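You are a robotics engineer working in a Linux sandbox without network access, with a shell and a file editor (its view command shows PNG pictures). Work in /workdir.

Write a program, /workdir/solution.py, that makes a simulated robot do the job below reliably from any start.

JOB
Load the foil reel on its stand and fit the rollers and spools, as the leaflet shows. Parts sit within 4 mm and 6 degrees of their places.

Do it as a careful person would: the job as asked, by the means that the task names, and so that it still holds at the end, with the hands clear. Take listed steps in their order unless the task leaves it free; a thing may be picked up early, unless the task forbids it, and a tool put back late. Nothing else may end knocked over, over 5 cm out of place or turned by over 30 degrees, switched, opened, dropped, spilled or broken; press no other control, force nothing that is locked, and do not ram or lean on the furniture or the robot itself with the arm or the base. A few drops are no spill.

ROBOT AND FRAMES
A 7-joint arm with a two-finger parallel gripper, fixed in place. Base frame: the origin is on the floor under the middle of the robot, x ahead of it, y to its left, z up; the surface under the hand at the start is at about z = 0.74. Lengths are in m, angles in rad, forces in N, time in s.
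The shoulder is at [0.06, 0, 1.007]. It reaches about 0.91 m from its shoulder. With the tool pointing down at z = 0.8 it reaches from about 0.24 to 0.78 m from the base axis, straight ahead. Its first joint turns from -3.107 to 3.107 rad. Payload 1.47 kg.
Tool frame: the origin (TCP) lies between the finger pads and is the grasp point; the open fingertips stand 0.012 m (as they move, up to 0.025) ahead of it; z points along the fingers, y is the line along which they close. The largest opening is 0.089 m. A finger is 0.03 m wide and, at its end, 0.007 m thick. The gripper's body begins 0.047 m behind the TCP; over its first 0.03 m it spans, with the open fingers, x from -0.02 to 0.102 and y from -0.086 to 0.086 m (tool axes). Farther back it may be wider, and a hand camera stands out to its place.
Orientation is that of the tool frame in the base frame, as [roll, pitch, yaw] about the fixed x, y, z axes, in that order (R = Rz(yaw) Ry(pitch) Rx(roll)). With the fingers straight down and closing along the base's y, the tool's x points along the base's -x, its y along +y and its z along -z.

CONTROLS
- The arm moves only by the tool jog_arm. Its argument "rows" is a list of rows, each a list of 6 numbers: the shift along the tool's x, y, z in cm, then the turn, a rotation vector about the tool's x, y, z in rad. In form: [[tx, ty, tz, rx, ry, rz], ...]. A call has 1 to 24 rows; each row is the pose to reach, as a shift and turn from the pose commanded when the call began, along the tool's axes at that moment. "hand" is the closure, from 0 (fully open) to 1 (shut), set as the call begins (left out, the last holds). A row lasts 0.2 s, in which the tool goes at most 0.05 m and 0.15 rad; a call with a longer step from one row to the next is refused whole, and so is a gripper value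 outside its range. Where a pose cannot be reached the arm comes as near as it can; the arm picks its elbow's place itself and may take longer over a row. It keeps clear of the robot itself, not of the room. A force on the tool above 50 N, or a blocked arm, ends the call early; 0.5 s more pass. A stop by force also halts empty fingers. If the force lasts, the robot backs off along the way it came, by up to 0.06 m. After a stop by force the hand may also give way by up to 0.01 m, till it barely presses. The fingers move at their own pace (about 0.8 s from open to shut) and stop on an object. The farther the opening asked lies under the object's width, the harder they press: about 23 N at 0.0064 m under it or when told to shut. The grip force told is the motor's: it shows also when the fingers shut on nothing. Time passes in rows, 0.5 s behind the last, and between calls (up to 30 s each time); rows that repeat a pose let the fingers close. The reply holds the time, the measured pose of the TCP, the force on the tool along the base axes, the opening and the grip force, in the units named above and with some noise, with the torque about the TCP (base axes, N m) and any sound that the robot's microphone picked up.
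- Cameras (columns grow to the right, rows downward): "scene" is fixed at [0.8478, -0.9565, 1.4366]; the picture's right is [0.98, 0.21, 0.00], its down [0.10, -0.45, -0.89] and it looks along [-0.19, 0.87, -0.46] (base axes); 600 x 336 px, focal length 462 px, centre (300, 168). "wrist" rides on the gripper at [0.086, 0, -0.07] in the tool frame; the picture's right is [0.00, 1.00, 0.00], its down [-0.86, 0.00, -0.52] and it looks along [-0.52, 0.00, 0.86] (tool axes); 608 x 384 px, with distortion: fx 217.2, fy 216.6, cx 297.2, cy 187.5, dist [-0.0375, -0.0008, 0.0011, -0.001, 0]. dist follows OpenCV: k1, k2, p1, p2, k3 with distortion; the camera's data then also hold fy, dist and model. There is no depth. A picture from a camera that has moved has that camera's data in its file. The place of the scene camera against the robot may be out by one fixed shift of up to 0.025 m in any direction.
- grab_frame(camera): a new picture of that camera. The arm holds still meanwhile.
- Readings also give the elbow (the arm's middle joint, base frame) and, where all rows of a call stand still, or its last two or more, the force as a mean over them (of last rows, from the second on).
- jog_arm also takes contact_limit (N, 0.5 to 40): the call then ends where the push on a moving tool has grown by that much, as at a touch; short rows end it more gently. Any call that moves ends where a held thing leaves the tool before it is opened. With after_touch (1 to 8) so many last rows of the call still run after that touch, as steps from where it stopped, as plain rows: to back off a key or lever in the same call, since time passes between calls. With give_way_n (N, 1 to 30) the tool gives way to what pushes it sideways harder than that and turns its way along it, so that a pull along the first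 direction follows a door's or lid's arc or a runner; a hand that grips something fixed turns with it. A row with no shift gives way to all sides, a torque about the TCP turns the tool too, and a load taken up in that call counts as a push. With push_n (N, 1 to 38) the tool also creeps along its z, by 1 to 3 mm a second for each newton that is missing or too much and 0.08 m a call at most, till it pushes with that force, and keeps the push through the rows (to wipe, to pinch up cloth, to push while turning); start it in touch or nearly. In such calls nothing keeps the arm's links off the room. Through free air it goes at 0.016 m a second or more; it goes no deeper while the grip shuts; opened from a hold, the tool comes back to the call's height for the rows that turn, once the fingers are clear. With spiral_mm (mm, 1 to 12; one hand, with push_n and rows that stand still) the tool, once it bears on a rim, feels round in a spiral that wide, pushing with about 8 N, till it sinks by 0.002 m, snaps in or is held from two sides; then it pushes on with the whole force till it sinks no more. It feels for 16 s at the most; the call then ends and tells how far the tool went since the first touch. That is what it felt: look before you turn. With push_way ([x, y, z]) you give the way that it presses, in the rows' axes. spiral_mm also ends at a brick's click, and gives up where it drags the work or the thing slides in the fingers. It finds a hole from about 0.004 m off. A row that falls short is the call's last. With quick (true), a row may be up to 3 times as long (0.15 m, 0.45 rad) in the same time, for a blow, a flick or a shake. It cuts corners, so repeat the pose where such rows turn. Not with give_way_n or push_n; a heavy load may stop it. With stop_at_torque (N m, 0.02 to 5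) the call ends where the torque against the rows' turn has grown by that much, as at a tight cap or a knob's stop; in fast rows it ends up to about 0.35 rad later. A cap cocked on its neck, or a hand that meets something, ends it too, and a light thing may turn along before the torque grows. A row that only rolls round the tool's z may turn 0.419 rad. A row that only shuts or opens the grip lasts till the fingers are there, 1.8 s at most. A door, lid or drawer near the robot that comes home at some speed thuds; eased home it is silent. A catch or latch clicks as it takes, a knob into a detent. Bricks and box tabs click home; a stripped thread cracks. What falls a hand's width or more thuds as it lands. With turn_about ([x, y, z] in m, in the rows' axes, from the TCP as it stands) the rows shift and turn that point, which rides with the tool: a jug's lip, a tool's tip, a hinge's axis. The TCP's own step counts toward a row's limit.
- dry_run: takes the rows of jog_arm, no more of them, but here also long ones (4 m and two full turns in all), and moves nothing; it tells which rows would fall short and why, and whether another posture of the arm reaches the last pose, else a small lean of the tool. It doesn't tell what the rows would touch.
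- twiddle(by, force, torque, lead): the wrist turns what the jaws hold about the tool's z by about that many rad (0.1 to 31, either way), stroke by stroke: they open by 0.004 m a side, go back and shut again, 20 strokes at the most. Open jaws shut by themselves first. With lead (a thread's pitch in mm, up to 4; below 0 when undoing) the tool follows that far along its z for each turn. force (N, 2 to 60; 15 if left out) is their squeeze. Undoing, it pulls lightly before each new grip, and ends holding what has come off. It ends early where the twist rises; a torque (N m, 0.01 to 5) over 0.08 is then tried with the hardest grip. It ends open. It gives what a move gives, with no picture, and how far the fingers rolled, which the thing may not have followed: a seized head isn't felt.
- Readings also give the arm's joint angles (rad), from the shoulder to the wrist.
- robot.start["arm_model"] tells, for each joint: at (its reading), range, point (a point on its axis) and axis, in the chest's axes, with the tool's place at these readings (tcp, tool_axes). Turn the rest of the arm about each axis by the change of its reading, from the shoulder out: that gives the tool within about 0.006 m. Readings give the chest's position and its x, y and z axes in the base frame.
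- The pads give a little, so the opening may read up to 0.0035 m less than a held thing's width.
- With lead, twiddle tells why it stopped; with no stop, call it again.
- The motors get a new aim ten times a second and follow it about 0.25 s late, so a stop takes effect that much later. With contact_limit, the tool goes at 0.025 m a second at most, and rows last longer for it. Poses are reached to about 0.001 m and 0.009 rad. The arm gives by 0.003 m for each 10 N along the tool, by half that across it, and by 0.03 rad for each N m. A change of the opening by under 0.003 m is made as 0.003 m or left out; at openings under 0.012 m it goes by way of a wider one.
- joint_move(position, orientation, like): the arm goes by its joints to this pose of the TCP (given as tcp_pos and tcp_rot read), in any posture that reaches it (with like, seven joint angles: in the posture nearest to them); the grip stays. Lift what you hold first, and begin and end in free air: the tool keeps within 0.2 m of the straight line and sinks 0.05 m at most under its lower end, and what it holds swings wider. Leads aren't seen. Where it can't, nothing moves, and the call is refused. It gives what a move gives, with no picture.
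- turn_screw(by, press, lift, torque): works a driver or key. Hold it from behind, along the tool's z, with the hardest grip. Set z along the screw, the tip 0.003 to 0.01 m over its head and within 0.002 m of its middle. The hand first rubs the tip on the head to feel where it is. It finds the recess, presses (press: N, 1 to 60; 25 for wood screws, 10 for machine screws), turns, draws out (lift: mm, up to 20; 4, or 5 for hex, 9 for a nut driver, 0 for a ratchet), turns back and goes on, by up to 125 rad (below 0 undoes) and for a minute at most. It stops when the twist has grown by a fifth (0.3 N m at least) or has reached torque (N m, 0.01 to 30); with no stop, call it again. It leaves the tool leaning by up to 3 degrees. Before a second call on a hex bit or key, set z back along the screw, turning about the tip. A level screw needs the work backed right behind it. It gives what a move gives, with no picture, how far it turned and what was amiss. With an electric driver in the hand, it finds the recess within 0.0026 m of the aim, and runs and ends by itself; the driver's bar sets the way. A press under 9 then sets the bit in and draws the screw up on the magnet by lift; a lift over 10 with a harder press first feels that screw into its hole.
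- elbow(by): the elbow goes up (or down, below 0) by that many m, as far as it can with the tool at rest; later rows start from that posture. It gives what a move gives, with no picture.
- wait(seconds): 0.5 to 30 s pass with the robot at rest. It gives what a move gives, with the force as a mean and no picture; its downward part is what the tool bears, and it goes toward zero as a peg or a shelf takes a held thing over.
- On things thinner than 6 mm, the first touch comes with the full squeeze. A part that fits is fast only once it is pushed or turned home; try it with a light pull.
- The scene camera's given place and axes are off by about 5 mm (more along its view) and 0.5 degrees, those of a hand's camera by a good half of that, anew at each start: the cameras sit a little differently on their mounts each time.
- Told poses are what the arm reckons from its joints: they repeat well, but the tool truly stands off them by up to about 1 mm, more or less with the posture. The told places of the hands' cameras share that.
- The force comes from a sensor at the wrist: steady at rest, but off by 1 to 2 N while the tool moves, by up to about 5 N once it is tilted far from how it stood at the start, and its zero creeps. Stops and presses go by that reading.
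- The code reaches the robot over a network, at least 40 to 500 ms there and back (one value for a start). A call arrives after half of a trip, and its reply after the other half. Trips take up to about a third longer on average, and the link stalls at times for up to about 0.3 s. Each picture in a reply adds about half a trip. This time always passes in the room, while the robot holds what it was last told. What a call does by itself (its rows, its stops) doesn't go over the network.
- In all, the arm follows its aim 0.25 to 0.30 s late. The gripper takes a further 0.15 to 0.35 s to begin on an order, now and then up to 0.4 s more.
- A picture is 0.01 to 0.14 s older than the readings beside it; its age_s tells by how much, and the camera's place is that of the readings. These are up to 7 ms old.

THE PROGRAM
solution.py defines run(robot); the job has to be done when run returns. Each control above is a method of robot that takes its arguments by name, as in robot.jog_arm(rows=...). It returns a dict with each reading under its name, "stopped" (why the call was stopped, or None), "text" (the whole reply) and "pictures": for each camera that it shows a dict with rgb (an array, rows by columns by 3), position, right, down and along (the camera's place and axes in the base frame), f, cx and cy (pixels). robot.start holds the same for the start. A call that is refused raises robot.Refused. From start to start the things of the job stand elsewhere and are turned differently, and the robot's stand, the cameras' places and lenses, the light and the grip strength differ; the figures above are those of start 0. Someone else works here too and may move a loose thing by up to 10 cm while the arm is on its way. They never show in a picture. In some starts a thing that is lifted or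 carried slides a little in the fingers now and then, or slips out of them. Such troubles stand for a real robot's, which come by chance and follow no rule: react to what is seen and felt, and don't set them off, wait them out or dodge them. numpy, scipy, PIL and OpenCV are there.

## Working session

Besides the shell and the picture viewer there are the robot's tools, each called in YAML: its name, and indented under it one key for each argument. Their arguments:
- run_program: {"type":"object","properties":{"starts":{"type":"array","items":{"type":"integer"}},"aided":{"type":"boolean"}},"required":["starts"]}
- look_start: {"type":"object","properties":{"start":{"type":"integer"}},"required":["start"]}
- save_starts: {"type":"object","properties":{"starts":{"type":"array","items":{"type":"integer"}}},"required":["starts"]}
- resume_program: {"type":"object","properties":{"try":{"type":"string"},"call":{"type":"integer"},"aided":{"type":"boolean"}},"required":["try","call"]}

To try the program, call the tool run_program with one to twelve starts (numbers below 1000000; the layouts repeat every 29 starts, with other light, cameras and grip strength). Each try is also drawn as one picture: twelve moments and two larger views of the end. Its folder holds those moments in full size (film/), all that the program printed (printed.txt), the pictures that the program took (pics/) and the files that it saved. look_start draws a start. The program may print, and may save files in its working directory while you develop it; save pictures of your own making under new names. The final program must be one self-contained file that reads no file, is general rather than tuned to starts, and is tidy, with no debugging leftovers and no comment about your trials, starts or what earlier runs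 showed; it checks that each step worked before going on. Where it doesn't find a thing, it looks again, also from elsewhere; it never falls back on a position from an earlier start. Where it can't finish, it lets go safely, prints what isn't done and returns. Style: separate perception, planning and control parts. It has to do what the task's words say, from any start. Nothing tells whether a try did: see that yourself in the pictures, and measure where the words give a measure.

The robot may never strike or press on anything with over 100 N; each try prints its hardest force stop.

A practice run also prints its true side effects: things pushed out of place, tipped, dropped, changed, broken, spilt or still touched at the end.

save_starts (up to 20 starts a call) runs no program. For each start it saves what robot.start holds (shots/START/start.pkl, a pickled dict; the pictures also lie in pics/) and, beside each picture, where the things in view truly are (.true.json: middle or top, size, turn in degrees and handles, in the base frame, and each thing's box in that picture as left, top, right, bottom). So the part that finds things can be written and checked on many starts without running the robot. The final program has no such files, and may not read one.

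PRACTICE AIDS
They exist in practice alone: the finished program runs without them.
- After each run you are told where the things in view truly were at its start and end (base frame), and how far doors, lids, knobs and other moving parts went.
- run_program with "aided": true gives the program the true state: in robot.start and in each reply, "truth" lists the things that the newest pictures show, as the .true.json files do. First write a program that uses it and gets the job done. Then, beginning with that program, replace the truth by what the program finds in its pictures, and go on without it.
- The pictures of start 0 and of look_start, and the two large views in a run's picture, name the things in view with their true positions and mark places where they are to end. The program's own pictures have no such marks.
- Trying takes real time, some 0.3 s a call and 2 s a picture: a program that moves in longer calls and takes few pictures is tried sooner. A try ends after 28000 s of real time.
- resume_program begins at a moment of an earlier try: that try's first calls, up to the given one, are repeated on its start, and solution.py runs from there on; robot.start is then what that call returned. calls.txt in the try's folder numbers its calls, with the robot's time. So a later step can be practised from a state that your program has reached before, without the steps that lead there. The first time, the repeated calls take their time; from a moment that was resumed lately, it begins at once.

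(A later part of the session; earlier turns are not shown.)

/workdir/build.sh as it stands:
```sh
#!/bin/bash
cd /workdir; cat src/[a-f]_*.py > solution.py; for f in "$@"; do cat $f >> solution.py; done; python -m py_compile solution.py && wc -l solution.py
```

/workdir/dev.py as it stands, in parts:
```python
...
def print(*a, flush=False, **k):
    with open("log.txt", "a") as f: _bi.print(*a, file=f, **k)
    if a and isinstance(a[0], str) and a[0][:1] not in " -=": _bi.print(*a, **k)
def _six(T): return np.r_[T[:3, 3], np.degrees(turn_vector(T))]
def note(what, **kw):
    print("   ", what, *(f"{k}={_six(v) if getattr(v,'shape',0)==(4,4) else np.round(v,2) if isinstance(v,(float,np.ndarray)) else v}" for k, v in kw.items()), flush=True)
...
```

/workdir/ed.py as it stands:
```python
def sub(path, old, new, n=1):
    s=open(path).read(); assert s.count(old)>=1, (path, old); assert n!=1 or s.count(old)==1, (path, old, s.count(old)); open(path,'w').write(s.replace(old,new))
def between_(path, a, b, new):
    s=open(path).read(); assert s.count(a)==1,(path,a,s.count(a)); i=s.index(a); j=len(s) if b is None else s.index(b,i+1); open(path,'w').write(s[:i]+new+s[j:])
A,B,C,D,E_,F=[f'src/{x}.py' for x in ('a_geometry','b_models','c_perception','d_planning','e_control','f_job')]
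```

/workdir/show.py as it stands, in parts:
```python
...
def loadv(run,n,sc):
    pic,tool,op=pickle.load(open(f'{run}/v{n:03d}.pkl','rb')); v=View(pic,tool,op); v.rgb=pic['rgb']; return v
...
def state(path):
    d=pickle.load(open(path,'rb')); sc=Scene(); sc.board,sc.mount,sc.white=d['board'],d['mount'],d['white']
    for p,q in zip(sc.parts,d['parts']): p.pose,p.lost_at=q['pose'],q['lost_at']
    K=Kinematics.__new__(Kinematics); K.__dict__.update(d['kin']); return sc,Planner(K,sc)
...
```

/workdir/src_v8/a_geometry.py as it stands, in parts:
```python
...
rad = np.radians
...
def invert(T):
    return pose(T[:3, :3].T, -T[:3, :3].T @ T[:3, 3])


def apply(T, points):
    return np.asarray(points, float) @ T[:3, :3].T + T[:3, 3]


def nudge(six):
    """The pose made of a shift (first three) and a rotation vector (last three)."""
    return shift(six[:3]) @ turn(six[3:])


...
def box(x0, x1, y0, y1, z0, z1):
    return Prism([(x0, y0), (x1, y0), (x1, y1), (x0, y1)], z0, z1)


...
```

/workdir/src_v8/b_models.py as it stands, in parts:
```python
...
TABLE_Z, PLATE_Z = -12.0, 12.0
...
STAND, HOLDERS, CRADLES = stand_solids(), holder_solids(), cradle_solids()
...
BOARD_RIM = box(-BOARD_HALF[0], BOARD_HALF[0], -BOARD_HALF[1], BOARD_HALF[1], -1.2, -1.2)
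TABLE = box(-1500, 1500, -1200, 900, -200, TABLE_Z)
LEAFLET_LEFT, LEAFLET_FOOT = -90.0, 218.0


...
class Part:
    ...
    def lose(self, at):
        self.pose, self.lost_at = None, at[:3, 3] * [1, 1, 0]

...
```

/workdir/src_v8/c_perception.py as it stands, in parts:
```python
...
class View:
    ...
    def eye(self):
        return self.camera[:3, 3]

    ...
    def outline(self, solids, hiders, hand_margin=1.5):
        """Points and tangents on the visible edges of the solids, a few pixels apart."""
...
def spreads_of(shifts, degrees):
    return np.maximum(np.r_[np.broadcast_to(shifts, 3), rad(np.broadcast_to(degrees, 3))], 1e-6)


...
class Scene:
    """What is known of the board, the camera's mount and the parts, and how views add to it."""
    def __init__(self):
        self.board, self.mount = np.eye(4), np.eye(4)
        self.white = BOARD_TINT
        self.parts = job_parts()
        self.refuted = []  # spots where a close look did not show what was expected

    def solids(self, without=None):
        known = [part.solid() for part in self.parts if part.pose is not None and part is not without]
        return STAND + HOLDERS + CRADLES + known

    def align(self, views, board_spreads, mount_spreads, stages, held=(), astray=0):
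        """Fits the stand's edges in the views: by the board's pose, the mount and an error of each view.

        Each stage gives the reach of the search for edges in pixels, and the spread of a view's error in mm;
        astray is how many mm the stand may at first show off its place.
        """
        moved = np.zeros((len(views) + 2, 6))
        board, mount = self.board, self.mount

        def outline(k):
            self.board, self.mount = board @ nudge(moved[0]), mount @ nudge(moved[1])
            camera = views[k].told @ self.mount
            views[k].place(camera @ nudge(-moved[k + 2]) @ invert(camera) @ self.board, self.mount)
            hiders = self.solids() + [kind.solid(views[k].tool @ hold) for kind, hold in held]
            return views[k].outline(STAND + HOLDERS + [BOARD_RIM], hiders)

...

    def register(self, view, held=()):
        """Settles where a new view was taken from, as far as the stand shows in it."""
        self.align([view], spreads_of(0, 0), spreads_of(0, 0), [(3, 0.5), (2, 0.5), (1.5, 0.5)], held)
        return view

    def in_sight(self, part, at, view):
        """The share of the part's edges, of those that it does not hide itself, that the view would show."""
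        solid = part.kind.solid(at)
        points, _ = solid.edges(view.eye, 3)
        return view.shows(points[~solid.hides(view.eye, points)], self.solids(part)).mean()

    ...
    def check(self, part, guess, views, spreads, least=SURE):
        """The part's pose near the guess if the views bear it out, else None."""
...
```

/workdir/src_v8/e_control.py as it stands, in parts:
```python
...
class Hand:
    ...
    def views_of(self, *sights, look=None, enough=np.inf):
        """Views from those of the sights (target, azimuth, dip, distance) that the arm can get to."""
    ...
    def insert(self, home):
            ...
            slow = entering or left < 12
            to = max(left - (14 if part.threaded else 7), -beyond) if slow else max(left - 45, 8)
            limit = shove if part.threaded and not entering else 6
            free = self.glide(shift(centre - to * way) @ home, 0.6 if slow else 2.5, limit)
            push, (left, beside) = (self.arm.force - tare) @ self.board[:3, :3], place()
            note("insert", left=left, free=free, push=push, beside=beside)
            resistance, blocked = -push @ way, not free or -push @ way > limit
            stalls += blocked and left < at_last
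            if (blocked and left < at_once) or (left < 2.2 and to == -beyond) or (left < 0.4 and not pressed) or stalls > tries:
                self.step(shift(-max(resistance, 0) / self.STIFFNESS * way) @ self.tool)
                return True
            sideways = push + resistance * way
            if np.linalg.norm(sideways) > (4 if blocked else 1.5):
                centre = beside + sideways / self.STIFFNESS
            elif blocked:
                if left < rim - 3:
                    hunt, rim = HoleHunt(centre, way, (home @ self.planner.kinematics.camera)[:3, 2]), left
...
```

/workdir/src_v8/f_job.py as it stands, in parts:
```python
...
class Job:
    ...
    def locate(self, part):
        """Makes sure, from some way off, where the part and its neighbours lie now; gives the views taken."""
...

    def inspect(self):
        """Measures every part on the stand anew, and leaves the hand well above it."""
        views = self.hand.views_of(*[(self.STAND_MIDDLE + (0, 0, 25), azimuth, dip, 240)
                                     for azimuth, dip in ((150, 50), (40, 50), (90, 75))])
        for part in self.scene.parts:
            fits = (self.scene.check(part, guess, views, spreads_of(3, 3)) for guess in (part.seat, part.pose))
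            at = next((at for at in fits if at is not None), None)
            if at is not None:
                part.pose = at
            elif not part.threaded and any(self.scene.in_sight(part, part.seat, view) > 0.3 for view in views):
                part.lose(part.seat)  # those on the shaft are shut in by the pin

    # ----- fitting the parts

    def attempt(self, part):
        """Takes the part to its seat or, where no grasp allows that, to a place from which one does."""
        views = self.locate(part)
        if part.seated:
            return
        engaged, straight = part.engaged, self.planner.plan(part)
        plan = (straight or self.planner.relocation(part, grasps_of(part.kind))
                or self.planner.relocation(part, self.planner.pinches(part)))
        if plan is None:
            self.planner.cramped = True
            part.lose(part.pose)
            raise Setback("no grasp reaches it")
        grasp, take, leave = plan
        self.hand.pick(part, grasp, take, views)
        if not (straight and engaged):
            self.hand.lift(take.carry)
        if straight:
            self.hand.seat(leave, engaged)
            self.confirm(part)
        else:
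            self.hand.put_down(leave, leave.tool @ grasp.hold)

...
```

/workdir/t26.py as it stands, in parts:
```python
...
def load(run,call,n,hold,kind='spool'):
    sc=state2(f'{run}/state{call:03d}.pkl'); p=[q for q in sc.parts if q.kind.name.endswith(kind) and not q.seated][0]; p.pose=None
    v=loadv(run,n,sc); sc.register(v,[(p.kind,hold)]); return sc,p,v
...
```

```bash
cd /workdir && cat > t54.py <<'EOF'
import sys,re,glob
for run in sorted(glob.glob('runs/03[024]_*')):
    L=open(run+'/log.txt').read().split('-- call ')[1:]; out=[]
    for blk in L:
        name=blk.split('\n')[0].split(': ')[1]
        if name not in('core cone','foil reel','brass collar'): continue
        ins=re.findall(r'insert left=(\S+) free=(\S+) push=\[([^\]]*)\]',blk); conf=re.findall(r'confirm errors=\[?\s*(\S+)',blk)
        if ins and conf:
            l,f,p=ins[-1]; out.append(f"{name.split()[1][:4]} {float(l):.1f}{f[0]} {float(p.split()[0]):.0f}N e{conf[-1][:4]}")
    print(run[5:],' | '.join(out))
EOF
python t54.py; grep -n -A40 "view 59" runs/032_start209/log.txt | cut -c1-170 | head -60
```

```text
030_start197 cone -0.0T 6N e0.06 | reel -0.1T 4N e0.35 | cone -0.0T 7N e0.64 | coll 0.9T 7N e0.34
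030_start198 cone 0.4T 6N e0.06 | reel 0.5T 5N e0.26 | cone -0.0T 6N e0.54 | coll 0.5T 7N e0.27
030_start199 cone -0.1T 6N e0.17 | reel -0.1T 5N e0.08 | cone 0.2T 6N e0.57 | coll -0.1T 6N e0.04
030_start200 cone 0.6T 6N e0.1 | reel -0.0T 6N e0.35 | cone -0.5T 6N e0.57 | coll 0.8T 7N e0.4
030_start201 cone 0.7T 6N e0.13 | reel 0.5T 6N e0.18 | cone 0.6F -1N e2.85 | coll -0.1T 7N e0.84
030_start202 cone 0.2T 4N e0.15 | reel -0.1T 5N e0.66 | cone -0.1T 6N e0.49 | coll 0.3T 5N e0.15
030_start203 cone 0.2T 7N e0.13 | reel 0.2T 6N e0.28 | cone -0.3T 8N e0.51 | coll 1.1T 7N e0.15
030_start204 cone 0.6T 4N e0.15 | reel 0.5T 5N e0.02 | cone 0.0T 7N e0.6 | coll 0.6T 7N e0.41
030_start205 cone 0.6T 6N e0.2 | reel -0.1T 6N e0.3 | cone 0.0T 7N e0.9 | coll 0.3T 7N e0.4
030_start206 cone 0.9T 7N e0.21 | reel -0.4T 5N e1.94 | cone 0.3T 7N e0.59 | coll 0.7T 6N e0.54
030_start207 cone -1.5T 4N e0.16 | reel 0.5T 5N e0.97 | cone 0.0T 5N e0.65 | coll 0.3T 11N e0.21
030_start208 cone 0.6T 4N e0.15 | reel -0.5T 4N eNone | reel 0.7T 4N e0.19 | cone 0.1T 5N e0.64 | coll 0.5T 8N e0.48
032_start209 cone 0.6T 6N e0.27 | reel 0.7T 6N e0.3 | cone 0.6T 14N e1.34 | coll 0.9T 6N e0.42
032_start210 cone 0.5T 5N e0.11 | reel 0.4T 5N e0.69 | cone 0.2T 6N e0.47 | coll 0.6T 6N e0.41
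032_start211 cone 0.5T 5N e0.17 | reel 0.5T 5N e0.49 | cone 0.2T 7N e0.58 | coll 0.2T 7N e0.38
032_start212 cone 0.3T 6N e0.1 | reel 0.2T 6N e0.49 | cone 0.1T 6N e0.61 | coll 0.8T 6N e0.13
032_start213 cone 0.3T 5N e0.11 | reel 0.5T 5N e-0.8 | cone -1.3T 5N e0.24 | coll -2.7T 2N e-1.3
032_start214 cone 0.2T 6N e0.21 | reel 0.4T 6N e0.63 | cone 0.4T 7N e0.39 | coll -0.1T 6N e0.12
032_start215 cone 0.5T 6N e0.2 | reel 0.1T 5N e0.32 | cone 0.2T 6N e0.55 | coll 1.1T 6N e0.45
032_start216 cone 0.1T 6N e0.07 | reel 0.7T 5N e0.46 | cone 0.4T 5N e0.45 | coll 0.4T 7N e0.11
034_start194 cone 0.3T 5N e0.18 | reel 0.3T 6N e0.17 | cone -2.5T 4N e-0.9 | coll -1.9T 4N e-1.2
366:  view 59 t=1095
367-    register d=[-0.05 -0.05 -0.07  0.01 -0.01  0.02]
368-    check core cone at=[32.71 80.1  94.83 -1.    0.    0.  ] d=[-0.21 -0.19  0.  ] agree=0.81
369-== core cone 0.6s G1.2 w36.0 [32.5   0.   17.76  1.    0.    0.  ] take z[-0.  0. -1.] x[-1.  0.  0.] c0.2 leave z[-0.  0. -1.] x[-1.  0.  0.] c0.1
370-    opening 52.0 -> 52.4 F=0.1
371-  view 60 t=1106
372-    register d=[ 0.26 -0.01 -0.07 -0.03 -0.01  0.01]
373-    check core cone at=[32.68 80.27 94.93 -1.    0.    0.  ] d=[-0.03  0.17  0.09] agree=0.92
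374-    check core cone at=[32.72 80.24 94.9  -1.    0.    0.  ] d=[ 0.04 -0.03 -0.03] agree=0.84
375-    opening 0.0 -> 35.7 F=22.8
376-    gripped opening=35.7 force=[ 0.3 -0.9  0.2] q=[ 0.44  0.6   0.04  1.51 -0.02  1.04 -1.87]
377-    insert left=10.75 free=True push=[ 3.26 -1.55  0.1 ] beside=[ 0.   -0.31 -0.13]
378-    insert left=0.85 free=True push=[ 8.2  -0.12  0.21] beside=[ 0.   -0.48  1.35]
379-    insert left=0.64 free=True push=[13.5   1.52  0.42] beside=[ 0.   -0.55  1.35]
380-    opening 45.0 -> 44.9 F=0.1
381-    STOP stopped in row 3: the force on the tool changed by as much as was aske [0.6, -0.5, 0.4]
382-  view 61 t=1140
383-    register d=[ 0.27  1.02 -0.12 -0.22 -0.07  0.19]
384-    check core cone at=None d=None agree=0.84
385-  view 62 t=1148
386-    register d=[ 0.21 -1.05  0.83  0.15  0.13  0.22]
387-    check core cone at=[ 7.54 80.52 95.25 -1.    0.    0.  ] d=[ 0.55  0.7  -0.86] agree=0.72
388-    confirm errors=[1.34 0.33 0.24] seated=True
389--- call 414 t=1148: brass collar
390-  view 63 t=1158
391-    register d=[ 0.66  0.22  0.18 -0.05  0.07  0.01]
392-    check brass collar at=[ 255.12 -100.04   18.6     1.     -0.01   -0.01] d=[ 0.04 -0.2  -0.09] agree=0.71
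393-== brass collar 1.8s G0.0 w38.0 [ 0.    0.   17.58 -1.    0.    0.  ] take z[-0.01  0.   -1.  ] x[-1.    0.01  0.01] c0.0 leave z[ 0.    0.17 -0.98] x[-1.  0. -0.] c1
394-    opening 54.0 -> 54.1 F=0.1
395-  view 64 t=1172
396-    register d=[ 0.29  0.6  -0.33 -0.1  -0.02 -0.07]
397-    check brass collar at=[255.1  -99.67  18.54   1.    -0.    -0.  ] d=[-0.01  0.36 -0.06] agree=0.71
398-    check brass collar at=[255.49 -99.67  18.09   1.    -0.    -0.  ] d=[ 0.39 -0.   -0.45] agree=0.72
399-    opening 0.0 -> 36.3 F=23.5
400-    gripped opening=36.3 force=[-0.1 -0.7  0.2] q=[ 0.02  0.53  0.01  1.86 -0.01  0.75 -2.31]
401-    trace True 15 [ 0.28  0.54  0.11  1.65  0.02  0.79 -1.99] [-0.72  0.29  0.22  0.13  0.31  0.08] zmax 111.0
402-  view 65 t=1194
403-    register d=[ 0.3   0.17 -0.45 -0.06 -0.    0.07]
404-    fit_held firm=0.71 loose=0.71 slide=[0.04 0.32 0.32]
405-    held d=[-0.03  0.3  -0.04 -0.   -0.3  -0.05] agree=0.71 t=0.08
406-    insert left=34.45 free=True push=[ 1.98  0.72 -0.5 ] beside=[ 0.    0.3  -0.24]
```

```bash
cd /workdir && sed -n '/view 50 /,/view 62 /p' runs/034_start194/log.txt | grep -v "register\|check\|trace" | cut -c1-150; echo ------; sed -n '/view 20 /,/view 28 /p' runs/032_start213/log.txt | grep -v "register\|check\|trace" | cut -c1-150
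```

```text
  view 50 t=828
    confirm errors=[0.18 0.11 0.15] seated=True
-- call 334 t=828: foil reel
  view 51 t=837
== foil reel 0.6s G0.2 w26.1 [ 28.03 -57.62  37.88  -0.68   0.27  -0.68] take z[-0.68  0.73  0.06] x[-0.68 -0.66  0.31] c1.2 leave z[-0.68  0.73  0.06
    opening 42.1 -> 42.2 F=0.1
  view 52 t=855
    opening 0.0 -> 24.0 F=26.5
    gripped opening=24.0 force=[ 2.8 -0.5  0.2] q=[0.84 0.61 0.06 2.23 2.48 1.37 2.04]
  view 53 t=886
    fit_held loose=0.7
    held d=[-0.09 -0.81  0.37 -0.29 -1.49 -0.29] agree=0.53 t=1.31
  view 54 t=889
    fit_held loose=0.68
    held d=[ 0.35  0.7  -0.55 -0.03 -0.02  0.02] agree=0.55 t=1.3
  view 55 t=898
    fit_held loose=0.72
    held d=[ 0.   -0.33  0.49 -0.07 -0.09  0.03] agree=0.4 t=1.38
    insert left=43.72 free=True push=[ 0.28 -0.14  0.1 ] beside=[ 0.    0.33 -0.29]
    insert left=30.01 free=True push=[-0.28  0.57 -0.4 ] beside=[ 0.   -0.52  0.32]
    insert left=14.94 free=True push=[ 0.28  0.14 -0.6 ] beside=[ 0.   -0.01 -0.47]
    insert left=8.37 free=True push=[-0.    0.71 -0.8 ] beside=[ 0.   -0.22 -0.06]
    insert left=0.31 free=True push=[ 5.52 -0.29  0.3 ] beside=[ 0.   -0.35  0.55]
    opening 32.1 -> 32.3 F=0.0
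  view 56 t=930
    confirm errors=[0.17 1.91 0.14] seated=True
-- call 376 t=930: core cone
  view 57 t=942
== core cone 1.0s G1.2 w36.0 [-32.5    0.    17.76  -1.     0.     0.  ] take z[ 0. -0. -1.] x[ 1.   -0.02  0.  ] c0.2 leave z[-0.  0. -1.] x[ 1.  0. 
    opening 52.0 -> 52.5 F=0.0
  view 58 t=954
    opening 0.0 -> 35.8 F=26.7
    gripped opening=35.8 force=[-0.3  0.2  0.5] q=[-0.04  0.66 -0.01  1.52  0.    0.95  0.76]
  view 59 t=973
    fit_held firm=0.55 loose=0.55 slide=[0.21 0.18 0.39]
    held d=[ 0.23 -0.17  1.84  0.    2.75 -0.1 ] agree=0.55 t=0.11
  view 60 t=974
    fit_held firm=0.53 loose=0.55 slide=[0.17 0.27 0.59]
    held d=[-0.01  0.35 -0.03 -0.01  0.08 -0.15] agree=0.55 t=0.1
    insert left=106.91 free=True push=[ 0.42  0.57 -0.3 ] beside=[ 0.   -0.54 -0.41]
    insert left=93.26 free=True push=[ 0.64  0.21 -0.7 ] beside=[ 0.   -0.19  0.39]
    insert left=79.9 free=True push=[ 1.42 -1.56  0.7 ] beside=[ 0.   0.3 -0.1]
    insert left=35.7 free=True push=[ 3.32  0.21 -0.3 ] beside=[ 0.   -0.37  0.01]
    insert left=6.57 free=True push=[ 1.91  0.07 -1.  ] beside=[0.   0.18 0.02]
    insert left=-2.48 free=True push=[4.24 1.98 3.5 ] beside=[0.   1.58 2.92]
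    opening 45.0 -> 44.8 F=0.1
  view 61 t=1011
    confirm errors=[-0.95  1.61  3.35] seated=True
-- call 411 t=1011: brass collar
  view 62 t=1020
------
  view 20 t=312
    confirm errors=[0.11 0.06 0.18] seated=True
-- call 127 t=312: foil reel
  view 21 t=319
== foil reel 0.5s G0.2 w26.1 [ 28.03 -57.62  37.88  -0.68   0.27  -0.68] take z[-0.68  0.73  0.06] x[-0.68 -0.66  0.31] c1.2 leave z[-0.68  0.73  0.06
    opening 42.1 -> 42.1 F=0.1
  view 22 t=336
    opening 0.0 -> 24.6 F=28.3
    gripped opening=24.6 force=[ 1.5 -0.6  0.8] q=[0.82 0.79 0.08 1.84 2.43 1.19 2.16]
  view 23 t=362
    fit_held loose=0.78
    held d=[ 0.78 -0.22  0.58 -0.94 -0.98  0.56] agree=0.49 t=0.84
  view 24 t=364
    fit_held loose=0.79
    held d=[ 0.17 -0.75  0.39  0.01  0.04  0.01] agree=0.55 t=0.73
  view 25 t=373
    fit_held loose=0.76
    held d=[ 0.01  0.19 -0.6   0.01  0.05  0.01] agree=0.59 t=0.89
    insert left=43.5 free=True push=[ 0.21  0.07 -0.  ] beside=[ 0.   -0.28 -0.11]
    insert left=30.56 free=True push=[ 0.35 -0.35 -0.8 ] beside=[ 0.    0.49 -0.09]
    insert left=15.78 free=True push=[ 0.14 -0.28 -0.6 ] beside=[ 0.   -0.01  0.42]
    insert left=8.22 free=True push=[ 0.14  0.   -0.4 ] beside=[ 0.   -0.08  0.33]
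    insert left=0.51 free=True push=[4.74 0.21 0.3 ] beside=[ 0.   -0.43 -0.36]
    opening 32.1 -> 32.0 F=0.0
  view 26 t=404
  view 27 t=414
  view 28 t=421
```

```bash
cd /workdir && export OMP_NUM_THREADS=1 OPENBLAS_NUM_THREADS=1 && cat > e1.py <<'EOF'
from ed import *
sub(C,'''        self.refuted = []  # spots where a close look did not show what was expected
''','''        self.refuted = []  # spots where a close look did not show what was expected
        self.stand_in_doubt = False  # whether a view has suggested that the stand was pushed over the board
''')
sub(C,'''    def align(self, views, board_spreads, mount_spreads, stages, held=(), astray=0):
        """Fits the stand's edges in the views: by the board's pose, the mount and an error of each view.
''','''    def align(self, views, board_spreads, mount_spreads, stages, held=(), astray=0, landmarks=LANDMARKS):
        """Fits the landmarks' edges in the views: by the board's pose, the mount and an error of each view.
''')
sub(C,'''outline(STAND + HOLDERS + [BOARD_RIM], hiders)''','''outline(landmarks, hiders)''')
sub(B,'''TABLE = box(-1500, 1500, -1200, 900, -200, TABLE_Z)
''','''TABLE = box(-1500, 1500, -1200, 900, -200, TABLE_Z)
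LANDMARKS = STAND + HOLDERS + [BOARD_RIM]
''')
between_(C,'''    def register(self, view, held=()):''','''    def in_sight(''','''    def stand_push(self, views, held=()):
        """The move by which the stand seems to have been pushed over the board; none where the views cannot tell."""
        board, stages = self.board, [(reach, 0.3) for reach in (7, 5, 3, 2, 1.5)]
        agreements = self.align(views, spreads_of((4, 4, 0), (0, 0, 1.5)), spreads_of(0, 0), stages, held, landmarks=STAND)
        push, self.board = invert(board) @ self.board, board
        edge_points = sum(len(view.outline(STAND, self.solids())[0]) for view in views)
        return push if edge_points > 350 and np.mean(agreements) > 0.55 else np.eye(4)

    def follow_stand(self, views, riders):
        """Moves the board frame along with the stand and the parts that ride on it, if it has been pushed."""
        push = self.stand_push(views)
        self.board = self.board @ push
        for part in self.parts:
            if part.pose is not None and part not in riders:
                part.pose = invert(push) @ part.pose
            if part.cradle is not None:
                part.cradle = invert(push) @ part.cradle
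        for view in views:
            self.register(view)
        self.stand_in_doubt = False

    def register(self, view, held=()):
        """Settles where a new view was taken from, as far as the stand shows in it."""
        corners = STAND[0].corners
        self.stand_in_doubt |= np.linalg.norm(apply(self.stand_push([view], held), corners) - corners, axis=1).max() > 2
        self.align([view], spreads_of(0, 0), spreads_of(0, 0), [(3, 0.5), (2, 0.5), (1.5, 0.5)], held)
        return view

''')
between_(F,'''    def inspect(self):''','''    # ----- fitting the parts''','''    def inspect(self):
        """Measures the stand and the parts at their seats anew, and leaves the hand well above them."""
        scene = self.scene
        riders = [part for part in scene.parts if part.pose is not None and np.linalg.norm((part.pose - part.seat)[:3, 3]) < 6]
        views = self.hand.views_of(*[(self.STAND_MIDDLE + (0, 0, 25), azimuth, dip, 240)
                                     for azimuth, dip in ((150, 50), (40, 50), (90, 75))])
        if views and scene.stand_in_doubt:
            scene.follow_stand(views, riders)
            self.hand.board = views[-1].board
        for part in riders:
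            fits = (scene.check(part, guess, views, spreads_of(3, 3)) for guess in (part.seat, part.pose))
            at = next((at for at in fits if at is not None), None)
            if at is not None:
                part.pose = at
            elif not part.threaded and any(scene.in_sight(part, part.seat, view) > 0.3 for view in views):
                part.lose(part.seat)  # those on the shaft cannot have fallen off

''')
sub(F,'''        views = self.locate(part)
        if part.seated:
            return
''','''        if self.scene.stand_in_doubt:
            self.inspect()
        views = self.locate(part)
        if part.seated:
            return
''')
sub(E_,'''(left < 2.2 and to == -beyond)''','''(left < 2.2 and to <= -beyond / 2)''')
EOF
python e1.py && cat > t55.py <<'EOF'
from show import *
import glob,re
for run in sys.argv[1:]:
    L=open(run+'/log.txt').read().split('-- call ')[1:]; out=[]; t=time.time(); cnt=0
    for blk in L:
        call=int(blk.split()[0]); sc,pl=state(f'{run}/state{call:03d}.pkl')
        for n in re.findall(r'  view (\d+)',blk):
            c=STAND[0].corners; d=np.linalg.norm(apply(sc.stand_push([loadv(run,int(n),sc)]),c)-c,axis=1).max(); cnt+=1
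            if d>1.3: out.append(f"{n}:{d:.1f}")
    print(run,round((time.time()-t)/cnt,2),' '.join(out),flush=True)
EOF
(python t55.py runs/034_start194 runs/032_start209 runs/032_start213 runs/030_start197 runs/030_start198 runs/030_start205 runs/030_start206 > o1.txt &
python t55.py runs/030_start199 runs/030_start200 runs/030_start201 runs/030_start202 runs/030_start203 runs/030_start204 runs/030_start207 runs/030_start208 > o2.txt; wait); cat o1.txt o2.txt
```

```text
runs/034_start194 0.15 61:3.4 64:3.1 65:3.0 66:3.4 67:3.3 68:3.4 70:3.6 72:2.6 73:3.0 74:2.7 75:3.2 78:3.6 79:3.7 83:4.0 85:3.2 86:2.9 87:2.9 88:3.8 92:3.8 93:3.7 97:2.8 98:3.1 99:2.9 100:4.0 101:2.9
runs/032_start209 0.17 32:1.7 34:1.4 61:3.4 62:3.4 65:3.7 66:3.3 67:3.5 72:4.4 74:3.6 76:3.5 77:3.3 80:3.2 81:3.1 89:3.5 93:3.5 94:3.4 95:2.9 100:3.5 101:3.5 104:3.8 105:4.1 106:3.3 107:2.9 108:3.8
runs/032_start213 0.14 27:1.7 28:1.4 33:2.0 35:2.2 37:1.9 40:1.8 41:1.7 42:2.7 45:2.1 63:2.0 65:2.0 68:1.4 71:1.4 74:1.9 76:1.8 77:1.7 80:2.5 81:2.0 82:2.2 83:1.9 84:1.9 87:2.2 88:2.2 92:2.0 93:2.4 94:2.0 95:2.1 96:1.8 97:2.3 98:2.3 99:1.6 100:2.4 101:1.5
runs/030_start197 0.18 
runs/030_start198 0.17 
runs/030_start205 0.17 54:1.4
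runs/030_start206 0.19 22:1.5 42:1.9 47:1.5
runs/030_start199 0.14 13:1.6 18:1.6 42:1.3 43:1.6
runs/030_start200 0.18 22:1.4 25:1.6 27:1.5 32:1.5
runs/030_start201 0.17 24:1.5 27:1.3 48:1.6
runs/030_start202 0.15 22:1.4
runs/030_start203 0.18 
runs/030_start204 0.19 
runs/030_start207 0.19 
runs/030_start208 0.18 20:1.3 62:1.5
```

```bash
cd /workdir && cat >> dev.py <<'EOF'
_fs = Scene.follow_stand
def _fs2(s, views, riders):
    b = s.board; _fs(s, views, riders); print("stand followed", _six(invert(b) @ s.board).round(2))
Scene.follow_stand = _fs2
EOF
./build.sh dev.py; sed -n '409,413p' runs/034_start194/calls.txt | cut -c1-120; grep -n "^-- call" runs/034_start194/log.txt; echo /workdir/runs/034_start194/state376.pkl > resume.txt; sed -n '375,378p' runs/034_start194/calls.txt | cut -c1-120
```

```text
2449 solution.py
409 1008.0 s jog_arm
410 1010.9 s jog_arm
411 1011.0 s grab_frame
412 1013.3 s jog_arm
413 1015.2 s joint_move
1:-- call 197 t=486: core cone
14:-- call 204 t=505: core cone
28:-- call 211 t=520: core cone
42:-- call 219 t=537: core cone
75:-- call 266 t=661: core cone
106:-- call 301 t=735: core cone
140:-- call 334 t=828: foil reel
178:-- call 376 t=930: core cone
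211:-- call 411 t=1011: brass collar
407:-- call 767 t=1660: lock pin
529:-- call 953 t=1988: guide roller
559:-- call 987 t=2056: guide roller
589:-- call 1024 t=2121: edge spool
615:-- call 1037 t=2162: edge spool
654:-- call 1080 t=2259: edge spool
375 930.0 s jog_arm
376 930.1 s grab_frame
377 935.2 s jog_arm
378 937.6 s joint_move
```

resume_program:
  try: "034_start194"
  call: 376

```text
start 194: the program ran to its end; ended at 1629 s after 354 calls; force stops 1, the hardest at 50 N; side effects: none; picture: runs/035_start194/film.png
truly, at the start (base frame, m): cork brake disc middle [0.27, 0.364, 0.782], turned 45.0 degrees; core cone middle [0.371, 0.506, 0.806], turned 101.0 degrees; core cone middle [0.661, -0.004, 0.806], turned 169.0 degrees; narrow foil reel middle [0.278, 0.596, 0.812], turned 45.0 degrees; brass collar middle [0.583, 0.053, 0.771], turned 45.0 degrees; lock pin middle [0.62, 0.173, 0.761], turned 63.0 degrees; guide roller middle [0.202, 0.499, 0.763], turned -135.0 degrees; edge spool middle [0.806, -0.036, 0.752], turned -138.0 degrees; guide roller middle [0.156, 0.453, 0.763], turned -135.0 degrees; edge spool middle [0.665, 0.194, 0.767], turned -177.0 degrees
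truly, at the end (base frame, m): cork brake disc middle [0.452, 0.439, 0.847], turned -135.0 degrees; core cone middle [0.48, 0.411, 0.846], turned 45.0 degrees; core cone middle [0.535, 0.356, 0.846], turned -144.0 degrees; narrow foil reel middle [0.508, 0.383, 0.845], turned 36.0 degrees; brass collar middle [0.567, 0.325, 0.847], turned -135.0 degrees; lock pin middle [0.576, 0.315, 0.857], turned -133.0 degrees; guide roller middle [0.444, 0.319, 0.792], turned 45.0 degrees; edge spool middle [0.426, 0.218, 0.779], turned -143.0 degrees; guide roller middle [0.413, 0.287, 0.792], turned -135.0 degrees; edge spool middle [0.343, 0.3, 0.779], turned -12.0 degrees; reel stand middle [0.467, 0.325, 0.816], turned -45.0 degrees; reel parts board middle [0.474, 0.304, 0.759], turned -45.0 degrees; reel stand leaflet middle [0.851, 0.363, 0.873], turned -38.0 degrees
brass collar: it slipped out of the fingers.
lock pin: it slipped out of the fingers.
All parts are in their places.
```

```bash
cd /workdir && grep -v "register\|check\|trace\|opening" runs/035_start194/log.txt | cut -c1-170 | head -120
```

```text
-- call 376 t=926: core cone
  view 57 t=940
== core cone 1.8s G1.2 w36.0 [-32.5    0.    17.76  -1.     0.     0.  ] take z[ 0. -0. -1.] x[ 1.   -0.02  0.  ] c0.2 leave z[-0.  0. -1.] x[ 1.  0. -0.] c0.2
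  view 58 t=952
  view 59 t=971
    fit_held firm=0.55 loose=0.55 slide=[0.01 0.1  0.21]
    held d=[ 0.03  0.24  0.15  0.    0.23 -0.59] agree=0.55 t=0.12
    insert left=107.26 free=True push=[0.35 0.49 0.2 ] beside=[0.   0.08 0.14]
    insert left=93.33 free=True push=[-0.21 -0.07 -0.2 ] beside=[ 0.   -0.4   0.24]
    insert left=78.63 free=True push=[ 0.42 -0.99 -0.  ] beside=[ 0.    0.17 -0.15]
    insert left=35.35 free=True push=[ 2.97 -0.43 -0.5 ] beside=[ 0.   -0.22 -0.35]
    insert left=6.57 free=True push=[ 1.34 -0.21 -0.7 ] beside=[ 0.    0.15 -0.14]
    insert left=0.14 free=True push=[ 5.3   0.63 -1.  ] beside=[ 0.   -0.34 -0.34]
  view 60 t=1008
    confirm errors=[0.56 0.06 0.18] seated=True
-- call 409 t=1008: brass collar
  view 61 t=1017
== brass collar 1.8s G0.0 w38.0 [ 0.    0.   17.58 -1.    0.    0.  ] take z[-0.01  0.   -1.  ] x[-1.    0.02  0.01] c0.0 leave z[ 0.   -0.17 -0.98] x[-1. -0. -0.] c1.3
  view 62 t=1027
    STOP stopped in row 3: the held thing left the tool; the commanded pose is  [-0.2, -0.3, 0.3]
brass collar: it slipped out of the fingers.
-- call 429 t=1047: brass collar
  view 63 t=1049
  view 64 t=1053
    search brass collar at=[258.11 -99.93  19.     1.    -0.     0.  ] t=0.58
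  view 65 t=1061
== brass collar 1.8s G0.0 w38.0 [ 0.    0.   17.58 -1.    0.    0.  ] take z[-0.  0. -1.] x[-1.    0.01  0.  ] c0.0 leave z[ 0.   -0.17 -0.98] x[-1. -0. -0.] c1.3
  view 66 t=1072
  view 67 t=1090
    fit_held firm=0.69 loose=0.7 slide=[0.21 0.1  0.32]
    held d=[ 0.14 -0.11  0.15  0.   -0.88  0.01] agree=0.7 t=0.1
    insert left=34.6 free=True push=[ 0.49  0.07 -0.2 ] beside=[ 0.    0.07 -0.03]
    insert left=19.39 free=True push=[0.14 0.42 1.  ] beside=[ 0.    0.16 -0.12]
    insert left=6.17 free=True push=[0.92 1.77 0.3 ] beside=[ 0.   -0.32  0.29]
    insert left=0.09 free=True push=[5.87 1.62 0.49] beside=[ 0.   -0.17  0.3 ]
  view 68 t=1119
  view 69 t=1126
    confirm errors=[0.66 0.25 1.06] seated=True
-- call 467 t=1126: lock pin
  view 70 t=1130
  view 71 t=1135
    settle at=[196.9    8.73   9.    -0.96  -0.3    0.  ] merit=0.65
== lock pin 1.0s G0.7 w18.0 [-25.75   0.    18.5   -1.     0.     0.  ] take z[-0. -0. -1.] x[ 0.96  0.3  -0.  ] c1.0 leave z[-0.98  0.17 -0.  ] x[-0.  0.  1.] c1.1
  view 72 t=1142
    STOP stopped in row 9: the held thing left the tool; the commanded pose is  [0.1, -0.4, -0.1]
lock pin: it slipped out of the fingers.
-- call 484 t=1159: lock pin
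  view 73 t=1165
  view 74 t=1168
    search lock pin at=[190.24   3.86   7.    -0.92  -0.36  -0.16] t=3.16
  view 75 t=1178
  view 76 t=1186
    settle at=[191.61   4.4    7.    -0.92  -0.37  -0.16] merit=0.63
== lock pin 0.5s G0.7 w18.0 [-25.75   0.    18.5   -1.     0.     0.  ] take z[ 0.13  0.05 -0.99] x[0.92 0.37 0.15] c0.9 leave z[-0.98  0.17 -0.  ] x[-0.  0.  1.] c1.1
  view 77 t=1193
  view 78 t=1225
    fit_held firm=0.62 loose=0.7 slide=[1.03 0.19 2.26]
    held d=[-0.81  0.   -0.83 -0.    0.39 -0.16] agree=0.7 t=0.09
    insert left=26.02 free=True push=[-0.21  0.35  0.4 ] beside=[ 0.17 -0.23  0.  ]
    STOP stopped in row 10: the force on the tool changed by as much as was ask [0.0, -0.1, 0.3]
    insert left=23.82 free=False push=[ 0.36 -1.06  1.  ] beside=[-0.33 -0.02  0.  ]
    STOP stopped in row 12: the force on the tool changed by as much as was ask [0.4, -0.1, -0.2]
    insert left=23.72 free=False push=[-0.07  0.07 -0.2 ] beside=[-0.12 -0.23  0.  ]
    insert left=23.92 free=True push=[-1.12 -0.57  5.7 ] beside=[ 0.31 -0.23  0.  ]
    STOP stopped in row 7: the force on the tool changed by as much as was aske [0.1, -0.1, 0.4]
    insert left=23.42 free=False push=[-2.61 -0.92  0.6 ] beside=[0.31 0.19 0.  ]
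    STOP stopped in row 12: the force on the tool changed by as much as was ask [-0.4, -0.4, 0.2]
    insert left=23.82 free=False push=[-0.35  0.07  1.2 ] beside=[0.59 0.05 0.  ]
    STOP stopped in row 12: the force on the tool changed by as much as was ask [0.5, -0.3, 1.2]
    insert left=24.73 free=False push=[-0.07 -0.35  0.1 ] beside=[-0.96  0.76  0.  ]
    insert left=21.32 free=True push=[-0.64  1.48  0.  ] beside=[ 0.66 -0.87  0.  ]
    insert left=15.12 free=True push=[0.07 0.35 0.5 ] beside=[ 0.51 -0.73  0.  ]
    insert left=8.12 free=True push=[-1.77  1.48  0.9 ] beside=[ 0.42 -0.8   0.  ]
    insert left=0.92 free=True push=[-0.28 -0.28  0.9 ] beside=[ 0.2  -0.74  0.  ]
    insert left=0.92 free=True push=[-0.34 -2.05  4.6 ] beside=[ 0.2  -0.45  0.  ]
  view 79 t=1285
    confirm errors=[0.39 0.23 0.38] seated=True
-- call 550 t=1285: guide roller
  view 80 t=1299
== guide roller 1.4s G2.0 w22.0 [ 0.    0.   22.46 -1.    0.    0.  ] take z[-0. -0. -1.] x[-1. -0.  0.] c0.2 leave z[ 0.    0.64 -0.77] x[-1.  0. -0.] c1.0
    swing [ 1.28  0.15  0.03  2.21 -0.06  0.64  0.82] [ 1.15  0.15  0.16  2.21 -0.09  0.64  0.85] [ 0.44  0.34  0.29 -0.11 -0.04 -0.  ]
  view 81 t=1308
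  view 82 t=1332
    fit_held firm=0.61 loose=0.61 slide=[0.09 0.57 0.01]
    held d=[-0.07 -0.57 -0.07 -0.   -0.02 -0.16] agree=0.61 t=0.11
    insert left=18.81 free=True push=[0.   0.28 0.1 ] beside=[0.09 0.78 0.  ]
    insert left=11.61 free=True push=[-0.07 -0.21  0.3 ] beside=[-1.12 -0.57  0.  ]
    insert left=5.41 free=True push=[0.   0.57 0.4 ] beside=[0.57 0.14 0.  ]
    insert left=-0.09 free=True push=[ 0.64 -0.21  2.8 ] beside=[0.49 0.21 0.  ]
  view 83 t=1353
    confirm errors=[0.06 0.72 0.37] seated=True
-- call 582 t=1353: guide roller
  view 84 t=1358
== guide roller 0.6s G2.0 w22.0 [ 0.    0.   22.46  1.    0.    0.  ] take z[ 0.01 -0.   -1.  ] x[ 1.   -0.    0.01] c0.2 leave z[ 0.  0. -1.] x[1. 0. 0.] c0.2
  view 85 t=1368
  view 86 t=1388
    fit_held firm=0.69 loose=0.69 slide=[0.84 0.13 0.52]
    held d=[-0.56 -0.13 -0.56  0.   -0.03 -0.17] agree=0.69 t=0.11
    insert left=19.24 free=True push=[-0.28  0.14 -0.  ] beside=[ 0.45 -0.28  0.  ]
    insert left=12.34 free=True push=[-0.42  0.28 -0.  ] beside=[-0.25 -0.27  0.  ]
    insert left=5.64 free=True push=[-0.21  0.49  0.4 ] beside=[-0.24  0.02  0.  ]
    STOP stopped in row 12: the force on the tool changed by as much as was ask [-0.4, -0.2, 1.0]
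    insert left=0.14 free=False push=[-0.14 -0.14  0.6 ] beside=[-0.31  0.24  0.  ]
  view 87 t=1410
    confirm errors=[0.51 0.42 0.37] seated=True
-- call 614 t=1410: edge spool
  view 88 t=1419
  view 89 t=1425
    settle at=[212.97  56.64  15.     0.     0.     1.  ] merit=0.66
== edge spool 0.7s G1.6 w25.8 [ 0.    0.   14.86 -0.    0.   -1.  ] take z[-0. -0. -1.] x[ 0.08 -1.    0.  ] c0.0 leave z[-0. -0. -1.] x[ 0.17  0.98 -0.  ] c0.2
  view 90 t=1431
    swing [ 0.77 -0.01  0.    2.41 -0.    0.75  0.15] [ 0.57 -0.01  0.2   2.41  0.    0.75  0.15] [-0.2  -0.2  -0.26 -0.18 -0.22  0.05]
  view 91 t=1459
    fit_held firm=0.54 loose=0.64 slide=[0.86 0.67 1.84]
    held d=[-0.6   0.4  -0.6   0.02 -0.   -0.  ] agree=0.42 t=0.51
    insert left=33.98 free=True push=[-0.35  0.07  0.2 ] beside=[-0.14 -0.32  0.  ]
    insert left=26.38 free=True push=[-0.35  0.21 -0.  ] beside=[-0.13 -0.17  0.  ]
    insert left=19.68 free=True push=[-0.35  0.07  0.1 ] beside=[-0.05  0.61  0.  ]
    insert left=12.98 free=True push=[-0.5   0.07  0.1 ] beside=[ 0.32 -0.03  0.  ]
    insert left=5.48 free=True push=[-0.07 -0.21 -0.  ] beside=[-0.17  0.05  0.  ]
```

```bash
cd /workdir && grep -n "STOP" runs/035_start194/log.txt | cut -c1-150; grep -n -i "50 N\|above" runs/035_start194/calls.txt | head; head -5 runs/035_start194/printed.txt; grep -n "STOP" runs/029_start194/log.txt | grep -v "as much as was\|left the tool" | cut -c1-150;  grep -n "STOP" runs/034_start194/log.txt | grep -v "as much as was\|left the tool" | cut -c1-150
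```

```text
42:    STOP stopped in row 3: the held thing left the tool; the commanded pose is  [-0.2, -0.3, 0.3]
95:    STOP stopped in row 9: the held thing left the tool; the commanded pose is  [0.1, -0.4, -0.1]
128:    STOP stopped in row 10: the force on the tool changed by as much as was ask [0.0, -0.1, 0.3]
130:    STOP stopped in row 12: the force on the tool changed by as much as was ask [0.4, -0.1, -0.2]
133:    STOP stopped in row 7: the force on the tool changed by as much as was aske [0.1, -0.1, 0.4]
135:    STOP stopped in row 12: the force on the tool changed by as much as was ask [-0.4, -0.4, 0.2]
137:    STOP stopped in row 12: the force on the tool changed by as much as was ask [0.5, -0.3, 1.2]
199:    STOP stopped in row 12: the force on the tool changed by as much as was ask [-0.4, -0.2, 1.0]
brass collar: it slipped out of the fingers.
lock pin: it slipped out of the fingers.
All parts are in their places.
```

```bash
cd /workdir && grep -v "jog_arm$\|grab_frame$\|joint_move$\|wait$" runs/035_start194/calls.txt | head -20; grep -n "STOP" runs/029_start194/log.txt | cut -c1-150 | head -20; ls runs/035_start194
```

```text
106:    STOP stopped in row 6: the held thing left the tool; the commanded pose is  [0.5, 0.1, -0.2]
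185:    STOP stopped in row 13: the force on the tool changed by as much as was ask [0.4, -0.4, 0.0]
cal.pkl
calls.txt
film
film.png
log.txt
pics
printed.txt
solution.py
state376.pkl
state409.pkl
state429.pkl
state467.pkl
state484.pkl
state550.pkl
state582.pkl
state614.pkl
state651.pkl
state698.pkl
v057.pkl
v058.pkl
v059.pkl
v060.pkl
v061.pkl
v062.pkl
v063.pkl
v064.pkl
v065.pkl
v066.pkl
v067.pkl
v068.pkl
v069.pkl
v070.pkl
v071.pkl
v072.pkl
v073.pkl
v074.pkl
v075.pkl
v076.pkl
v077.pkl
v078.pkl
v079.pkl
v080.pkl
v081.pkl
v082.pkl
v083.pkl
v084.pkl
v085.pkl
v086.pkl
v087.pkl
v088.pkl
v089.pkl
v090.pkl
v091.pkl
v092.pkl
v093.pkl
v094.pkl
v095.pkl
v096.pkl
v097.pkl
v098.pkl
v099.pkl
v100.pkl
v101.pkl
v102.pkl
v103.pkl
v104.pkl
v105.pkl
v106.pkl
v107.pkl
v108.pkl
```

```bash
cd /workdir && grep -h "STOP" runs/03*/log.txt | sed 's/row [0-9]*//; s/\[.*//' | sort | uniq -c; grep -n -B6 -A6 "STOP" runs/032_start214/log.txt | grep -v "register\|check" | grep -B6 -A6 "STOP.*\(50\|limit\|above\|blocked\)" | cut -c1-170; grep -n "STOP" runs/032_start214/log.txt | cut -c1-140
```

```text
    191     STOP stopped in : the force on the tool changed by as much as was ask 
     76     STOP stopped in : the force on the tool changed by as much as was aske 
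      1     STOP stopped in : the force on the tool passed its limit at 50 N (the 
      3     STOP stopped in : the held thing left the tool; the commanded pose is 
     18     STOP stopped in : the held thing left the tool; the commanded pose is  
--
289-    opening 0.0 -> 35.7 F=24.7
290-    gripped opening=35.7 force=[ 0.8  0.3 -0.3] q=[ 0.49  0.59 -0.01  1.52  0.    1.04  1.26]
291-    insert left=9.71 free=True push=[2.69 2.12 0.41] beside=[ 0.   -0.06 -0.05]
292-    insert left=0.38 free=True push=[7.43 3.18 0.01] beside=[ 0.   -0.05 -0.25]
293-    opening 45.0 -> 45.0 F=0.0
294:    STOP stopped in row 11: the force on the tool passed its limit at 50 N (the [0.4, 0.6, 0.0]
295-  view 50 t=810
298-    confirm errors=[0.39 0.1  0.38] seated=True
299--- call 314 t=810: brass collar
300-  view 51 t=819
--
479-    fit_held firm=0.56 loose=0.57 slide=[0.1  0.43 0.11]
199:    STOP stopped in row 11: the force on the tool changed by as much as was ask [0.7, 0.0, -3.3]
294:    STOP stopped in row 11: the force on the tool passed its limit at 50 N (the [0.4, 0.6, 0.0]
484:    STOP stopped in row 11: the force on the tool changed by as much as was ask [-0.1, -0.2, -0.3]
582:    STOP stopped in row 8: the force on the tool changed by as much as was aske [0.8, 0.5, -0.4]
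584:    STOP stopped in row 11: the force on the tool changed by as much as was ask [1.6, -2.2, -2.2]
```

```bash
cd /workdir && echo /workdir/runs/034_start194/state411.pkl > resume.txt
```

```text
(no output)
```

resume_program:
  try: "034_start194"
  call: 411

```text
start 194: the program ran to its end; ended at 2058 s after 492 calls; force stops 0; side effects: none; picture: runs/036_start194/film.png
truly, at the start (base frame, m): cork brake disc middle [0.27, 0.364, 0.782], turned 45.0 degrees; core cone middle [0.371, 0.506, 0.806], turned 101.0 degrees; core cone middle [0.661, -0.004, 0.806], turned 169.0 degrees; narrow foil reel middle [0.278, 0.596, 0.812], turned 45.0 degrees; brass collar middle [0.583, 0.053, 0.771], turned 45.0 degrees; lock pin middle [0.62, 0.173, 0.761], turned 63.0 degrees; guide roller middle [0.202, 0.499, 0.763], turned -135.0 degrees; edge spool middle [0.806, -0.036, 0.752], turned -138.0 degrees; guide roller middle [0.156, 0.453, 0.763], turned -135.0 degrees; edge spool middle [0.665, 0.194, 0.767], turned -177.0 degrees
truly, at the end (base frame, m): cork brake disc middle [0.452, 0.439, 0.847], turned -135.0 degrees; core cone middle [0.48, 0.411, 0.846], turned 45.0 degrees; core cone middle [0.742, 0.167, 0.797], turned 14.0 degrees; narrow foil reel middle [0.508, 0.383, 0.845], turned 134.0 degrees; brass collar middle [0.564, 0.327, 0.847], turned 45.0 degrees; lock pin middle [0.576, 0.315, 0.857], turned -118.0 degrees; guide roller middle [0.445, 0.319, 0.792], turned 45.0 degrees; edge spool middle [0.425, 0.218, 0.779], turned -17.0 degrees; guide roller middle [0.412, 0.287, 0.792], turned -135.0 degrees; edge spool middle [0.343, 0.301, 0.779], turned -123.0 degrees; reel stand middle [0.467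, 0.325, 0.816], turned -45.0 degrees; reel parts board middle [0.474, 0.304, 0.759], turned -45.0 degrees; reel stand leaflet middle [0.851, 0.363, 0.873], turned -38.0 degrees
lock pin: it slipped out of the fingers.
edge spool: it slipped out of the fingers.
edge spool: it is not where it was.
edge spool: it is not where it was.
All parts are in their places.
```

```bash
cd /workdir && grep -c "stand followed" runs/036_start194/log.txt; grep -n "final" runs/036_start194/log.txt | head -12; for r in 198 201 203 204; do echo $r $(grep -c slipped runs/030_start$r/log.txt) $(grep "^-- call" runs/030_start$r/log.txt | grep collar); done
cat > t56.py <<'EOF'
from show import *
d=pickle.load(open(sys.argv[1],'rb')); P=nudge(np.array([2.5,-1.5,0,0,0,rad(0.5)]))
d['board']=d['board']@P; d['now']=d['now']@P
for k,p in enumerate(d['parts']):
    if k>3 and p['pose'] is not None: p['pose']=invert(P)@p['pose']
pickle.dump(d,open('/workdir/pert.pkl','wb'))
EOF
```

```text
0
619:    final cork brake disc errors=[0.32 0.58 0.68]
620:    final core cone errors=[0.7  1.11 0.15]
621:    final foil reel errors=[1.12 1.83 0.95]
622:    final core cone errors=[-0.95  1.61  3.35]
623:    final brass collar errors=[-2.94  0.1   1.04]
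624:    final lock pin errors=[0.72 0.31 0.78]
625:    final guide roller errors=[0.24 1.01 0.27]
626:    final guide roller errors=[-0.04  0.38  0.38]
627:    final edge spool errors=[-0.28  0.08  0.45]
628:    final edge spool errors=[-0.25  0.57  0.11]
198 0 -- call 158 t=422: brass collar
201 0 -- call 173 t=420: brass collar
203 1 -- call 157 t=397: brass collar
204 0 -- call 161 t=440: brass collar
```

```bash
cd /workdir && python t56.py runs/030_start198/state158.pkl && echo /workdir/pert.pkl > resume.txt
```

```text
(no output)
```

resume_program:
  try: "030_start198"
  call: 158

```text
start 198: the program ran to its end; ended at 957 s after 268 calls; force stops 0; side effects: none; picture: runs/037_start198/film.png
truly, at the start (base frame, m): cork brake disc middle [0.376, 0.328, 0.782], turned 45.0 degrees; core cone middle [0.477, 0.47, 0.806], turned 99.0 degrees; core cone middle [0.767, -0.039, 0.806], turned 171.0 degrees; narrow foil reel middle [0.384, 0.56, 0.812], turned 45.0 degrees; brass collar middle [0.689, 0.018, 0.771], turned 45.0 degrees; lock pin middle [0.676, 0.137, 0.761], turned -165.0 degrees; guide roller middle [0.308, 0.464, 0.763], turned -135.0 degrees; edge spool middle [0.93, -0.048, 0.752], turned -129.0 degrees; guide roller middle [0.262, 0.418, 0.763], turned -135.0 degrees; edge spool middle [0.776, 0.25, 0.767], turned 11.0 degrees; reel stand middle [0.573, 0.29, 0.816], turned -45.0 degrees
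truly, at the end (base frame, m): cork brake disc middle [0.558, 0.404, 0.846], turned 45.0 degrees; core cone middle [0.586, 0.375, 0.846], turned 4.0 degrees; core cone middle [0.641, 0.321, 0.846], turned -93.0 degrees; narrow foil reel middle [0.614, 0.348, 0.845], turned -62.0 degrees; brass collar middle [0.672, 0.289, 0.847], turned 45.0 degrees; lock pin middle [0.682, 0.28, 0.857], turned 163.0 degrees; guide roller middle [0.55, 0.285, 0.792], turned 45.0 degrees; edge spool middle [0.449, 0.265, 0.779], turned -168.0 degrees; guide roller middle [0.519, 0.252, 0.792], turned -135.0 degrees; edge spool middle [0.531, 0.183, 0.779], turned -72.0 degrees; reel stand middle [0.573, 0.29, 0.816], turned -45.0 degrees; reel parts board middle [0.58, 0.269, 0.759], turned -45.0 degrees; reel stand leaflet middle [0.926, 0.389, 0.873], turned -42.0 degrees
stand followed [-2.81  1.41  0.   -0.    0.   -0.48]
All parts are in their places.
```

```bash
cd /workdir && cat > build.sh <<'EOF'
#!/bin/bash
cd /workdir
if [ $# -eq 0 ]; then cat src/[a-f]_*.py | grep -v '^ *note(' > solution.py; else cat src/[a-f]_*.py "$@" > solution.py; fi
python -m py_compile solution.py && wc -l solution.py
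EOF
./build.sh dev.py; rm -rf runs/00* runs/01*/v*.pkl
```

```text
2449 solution.py
```

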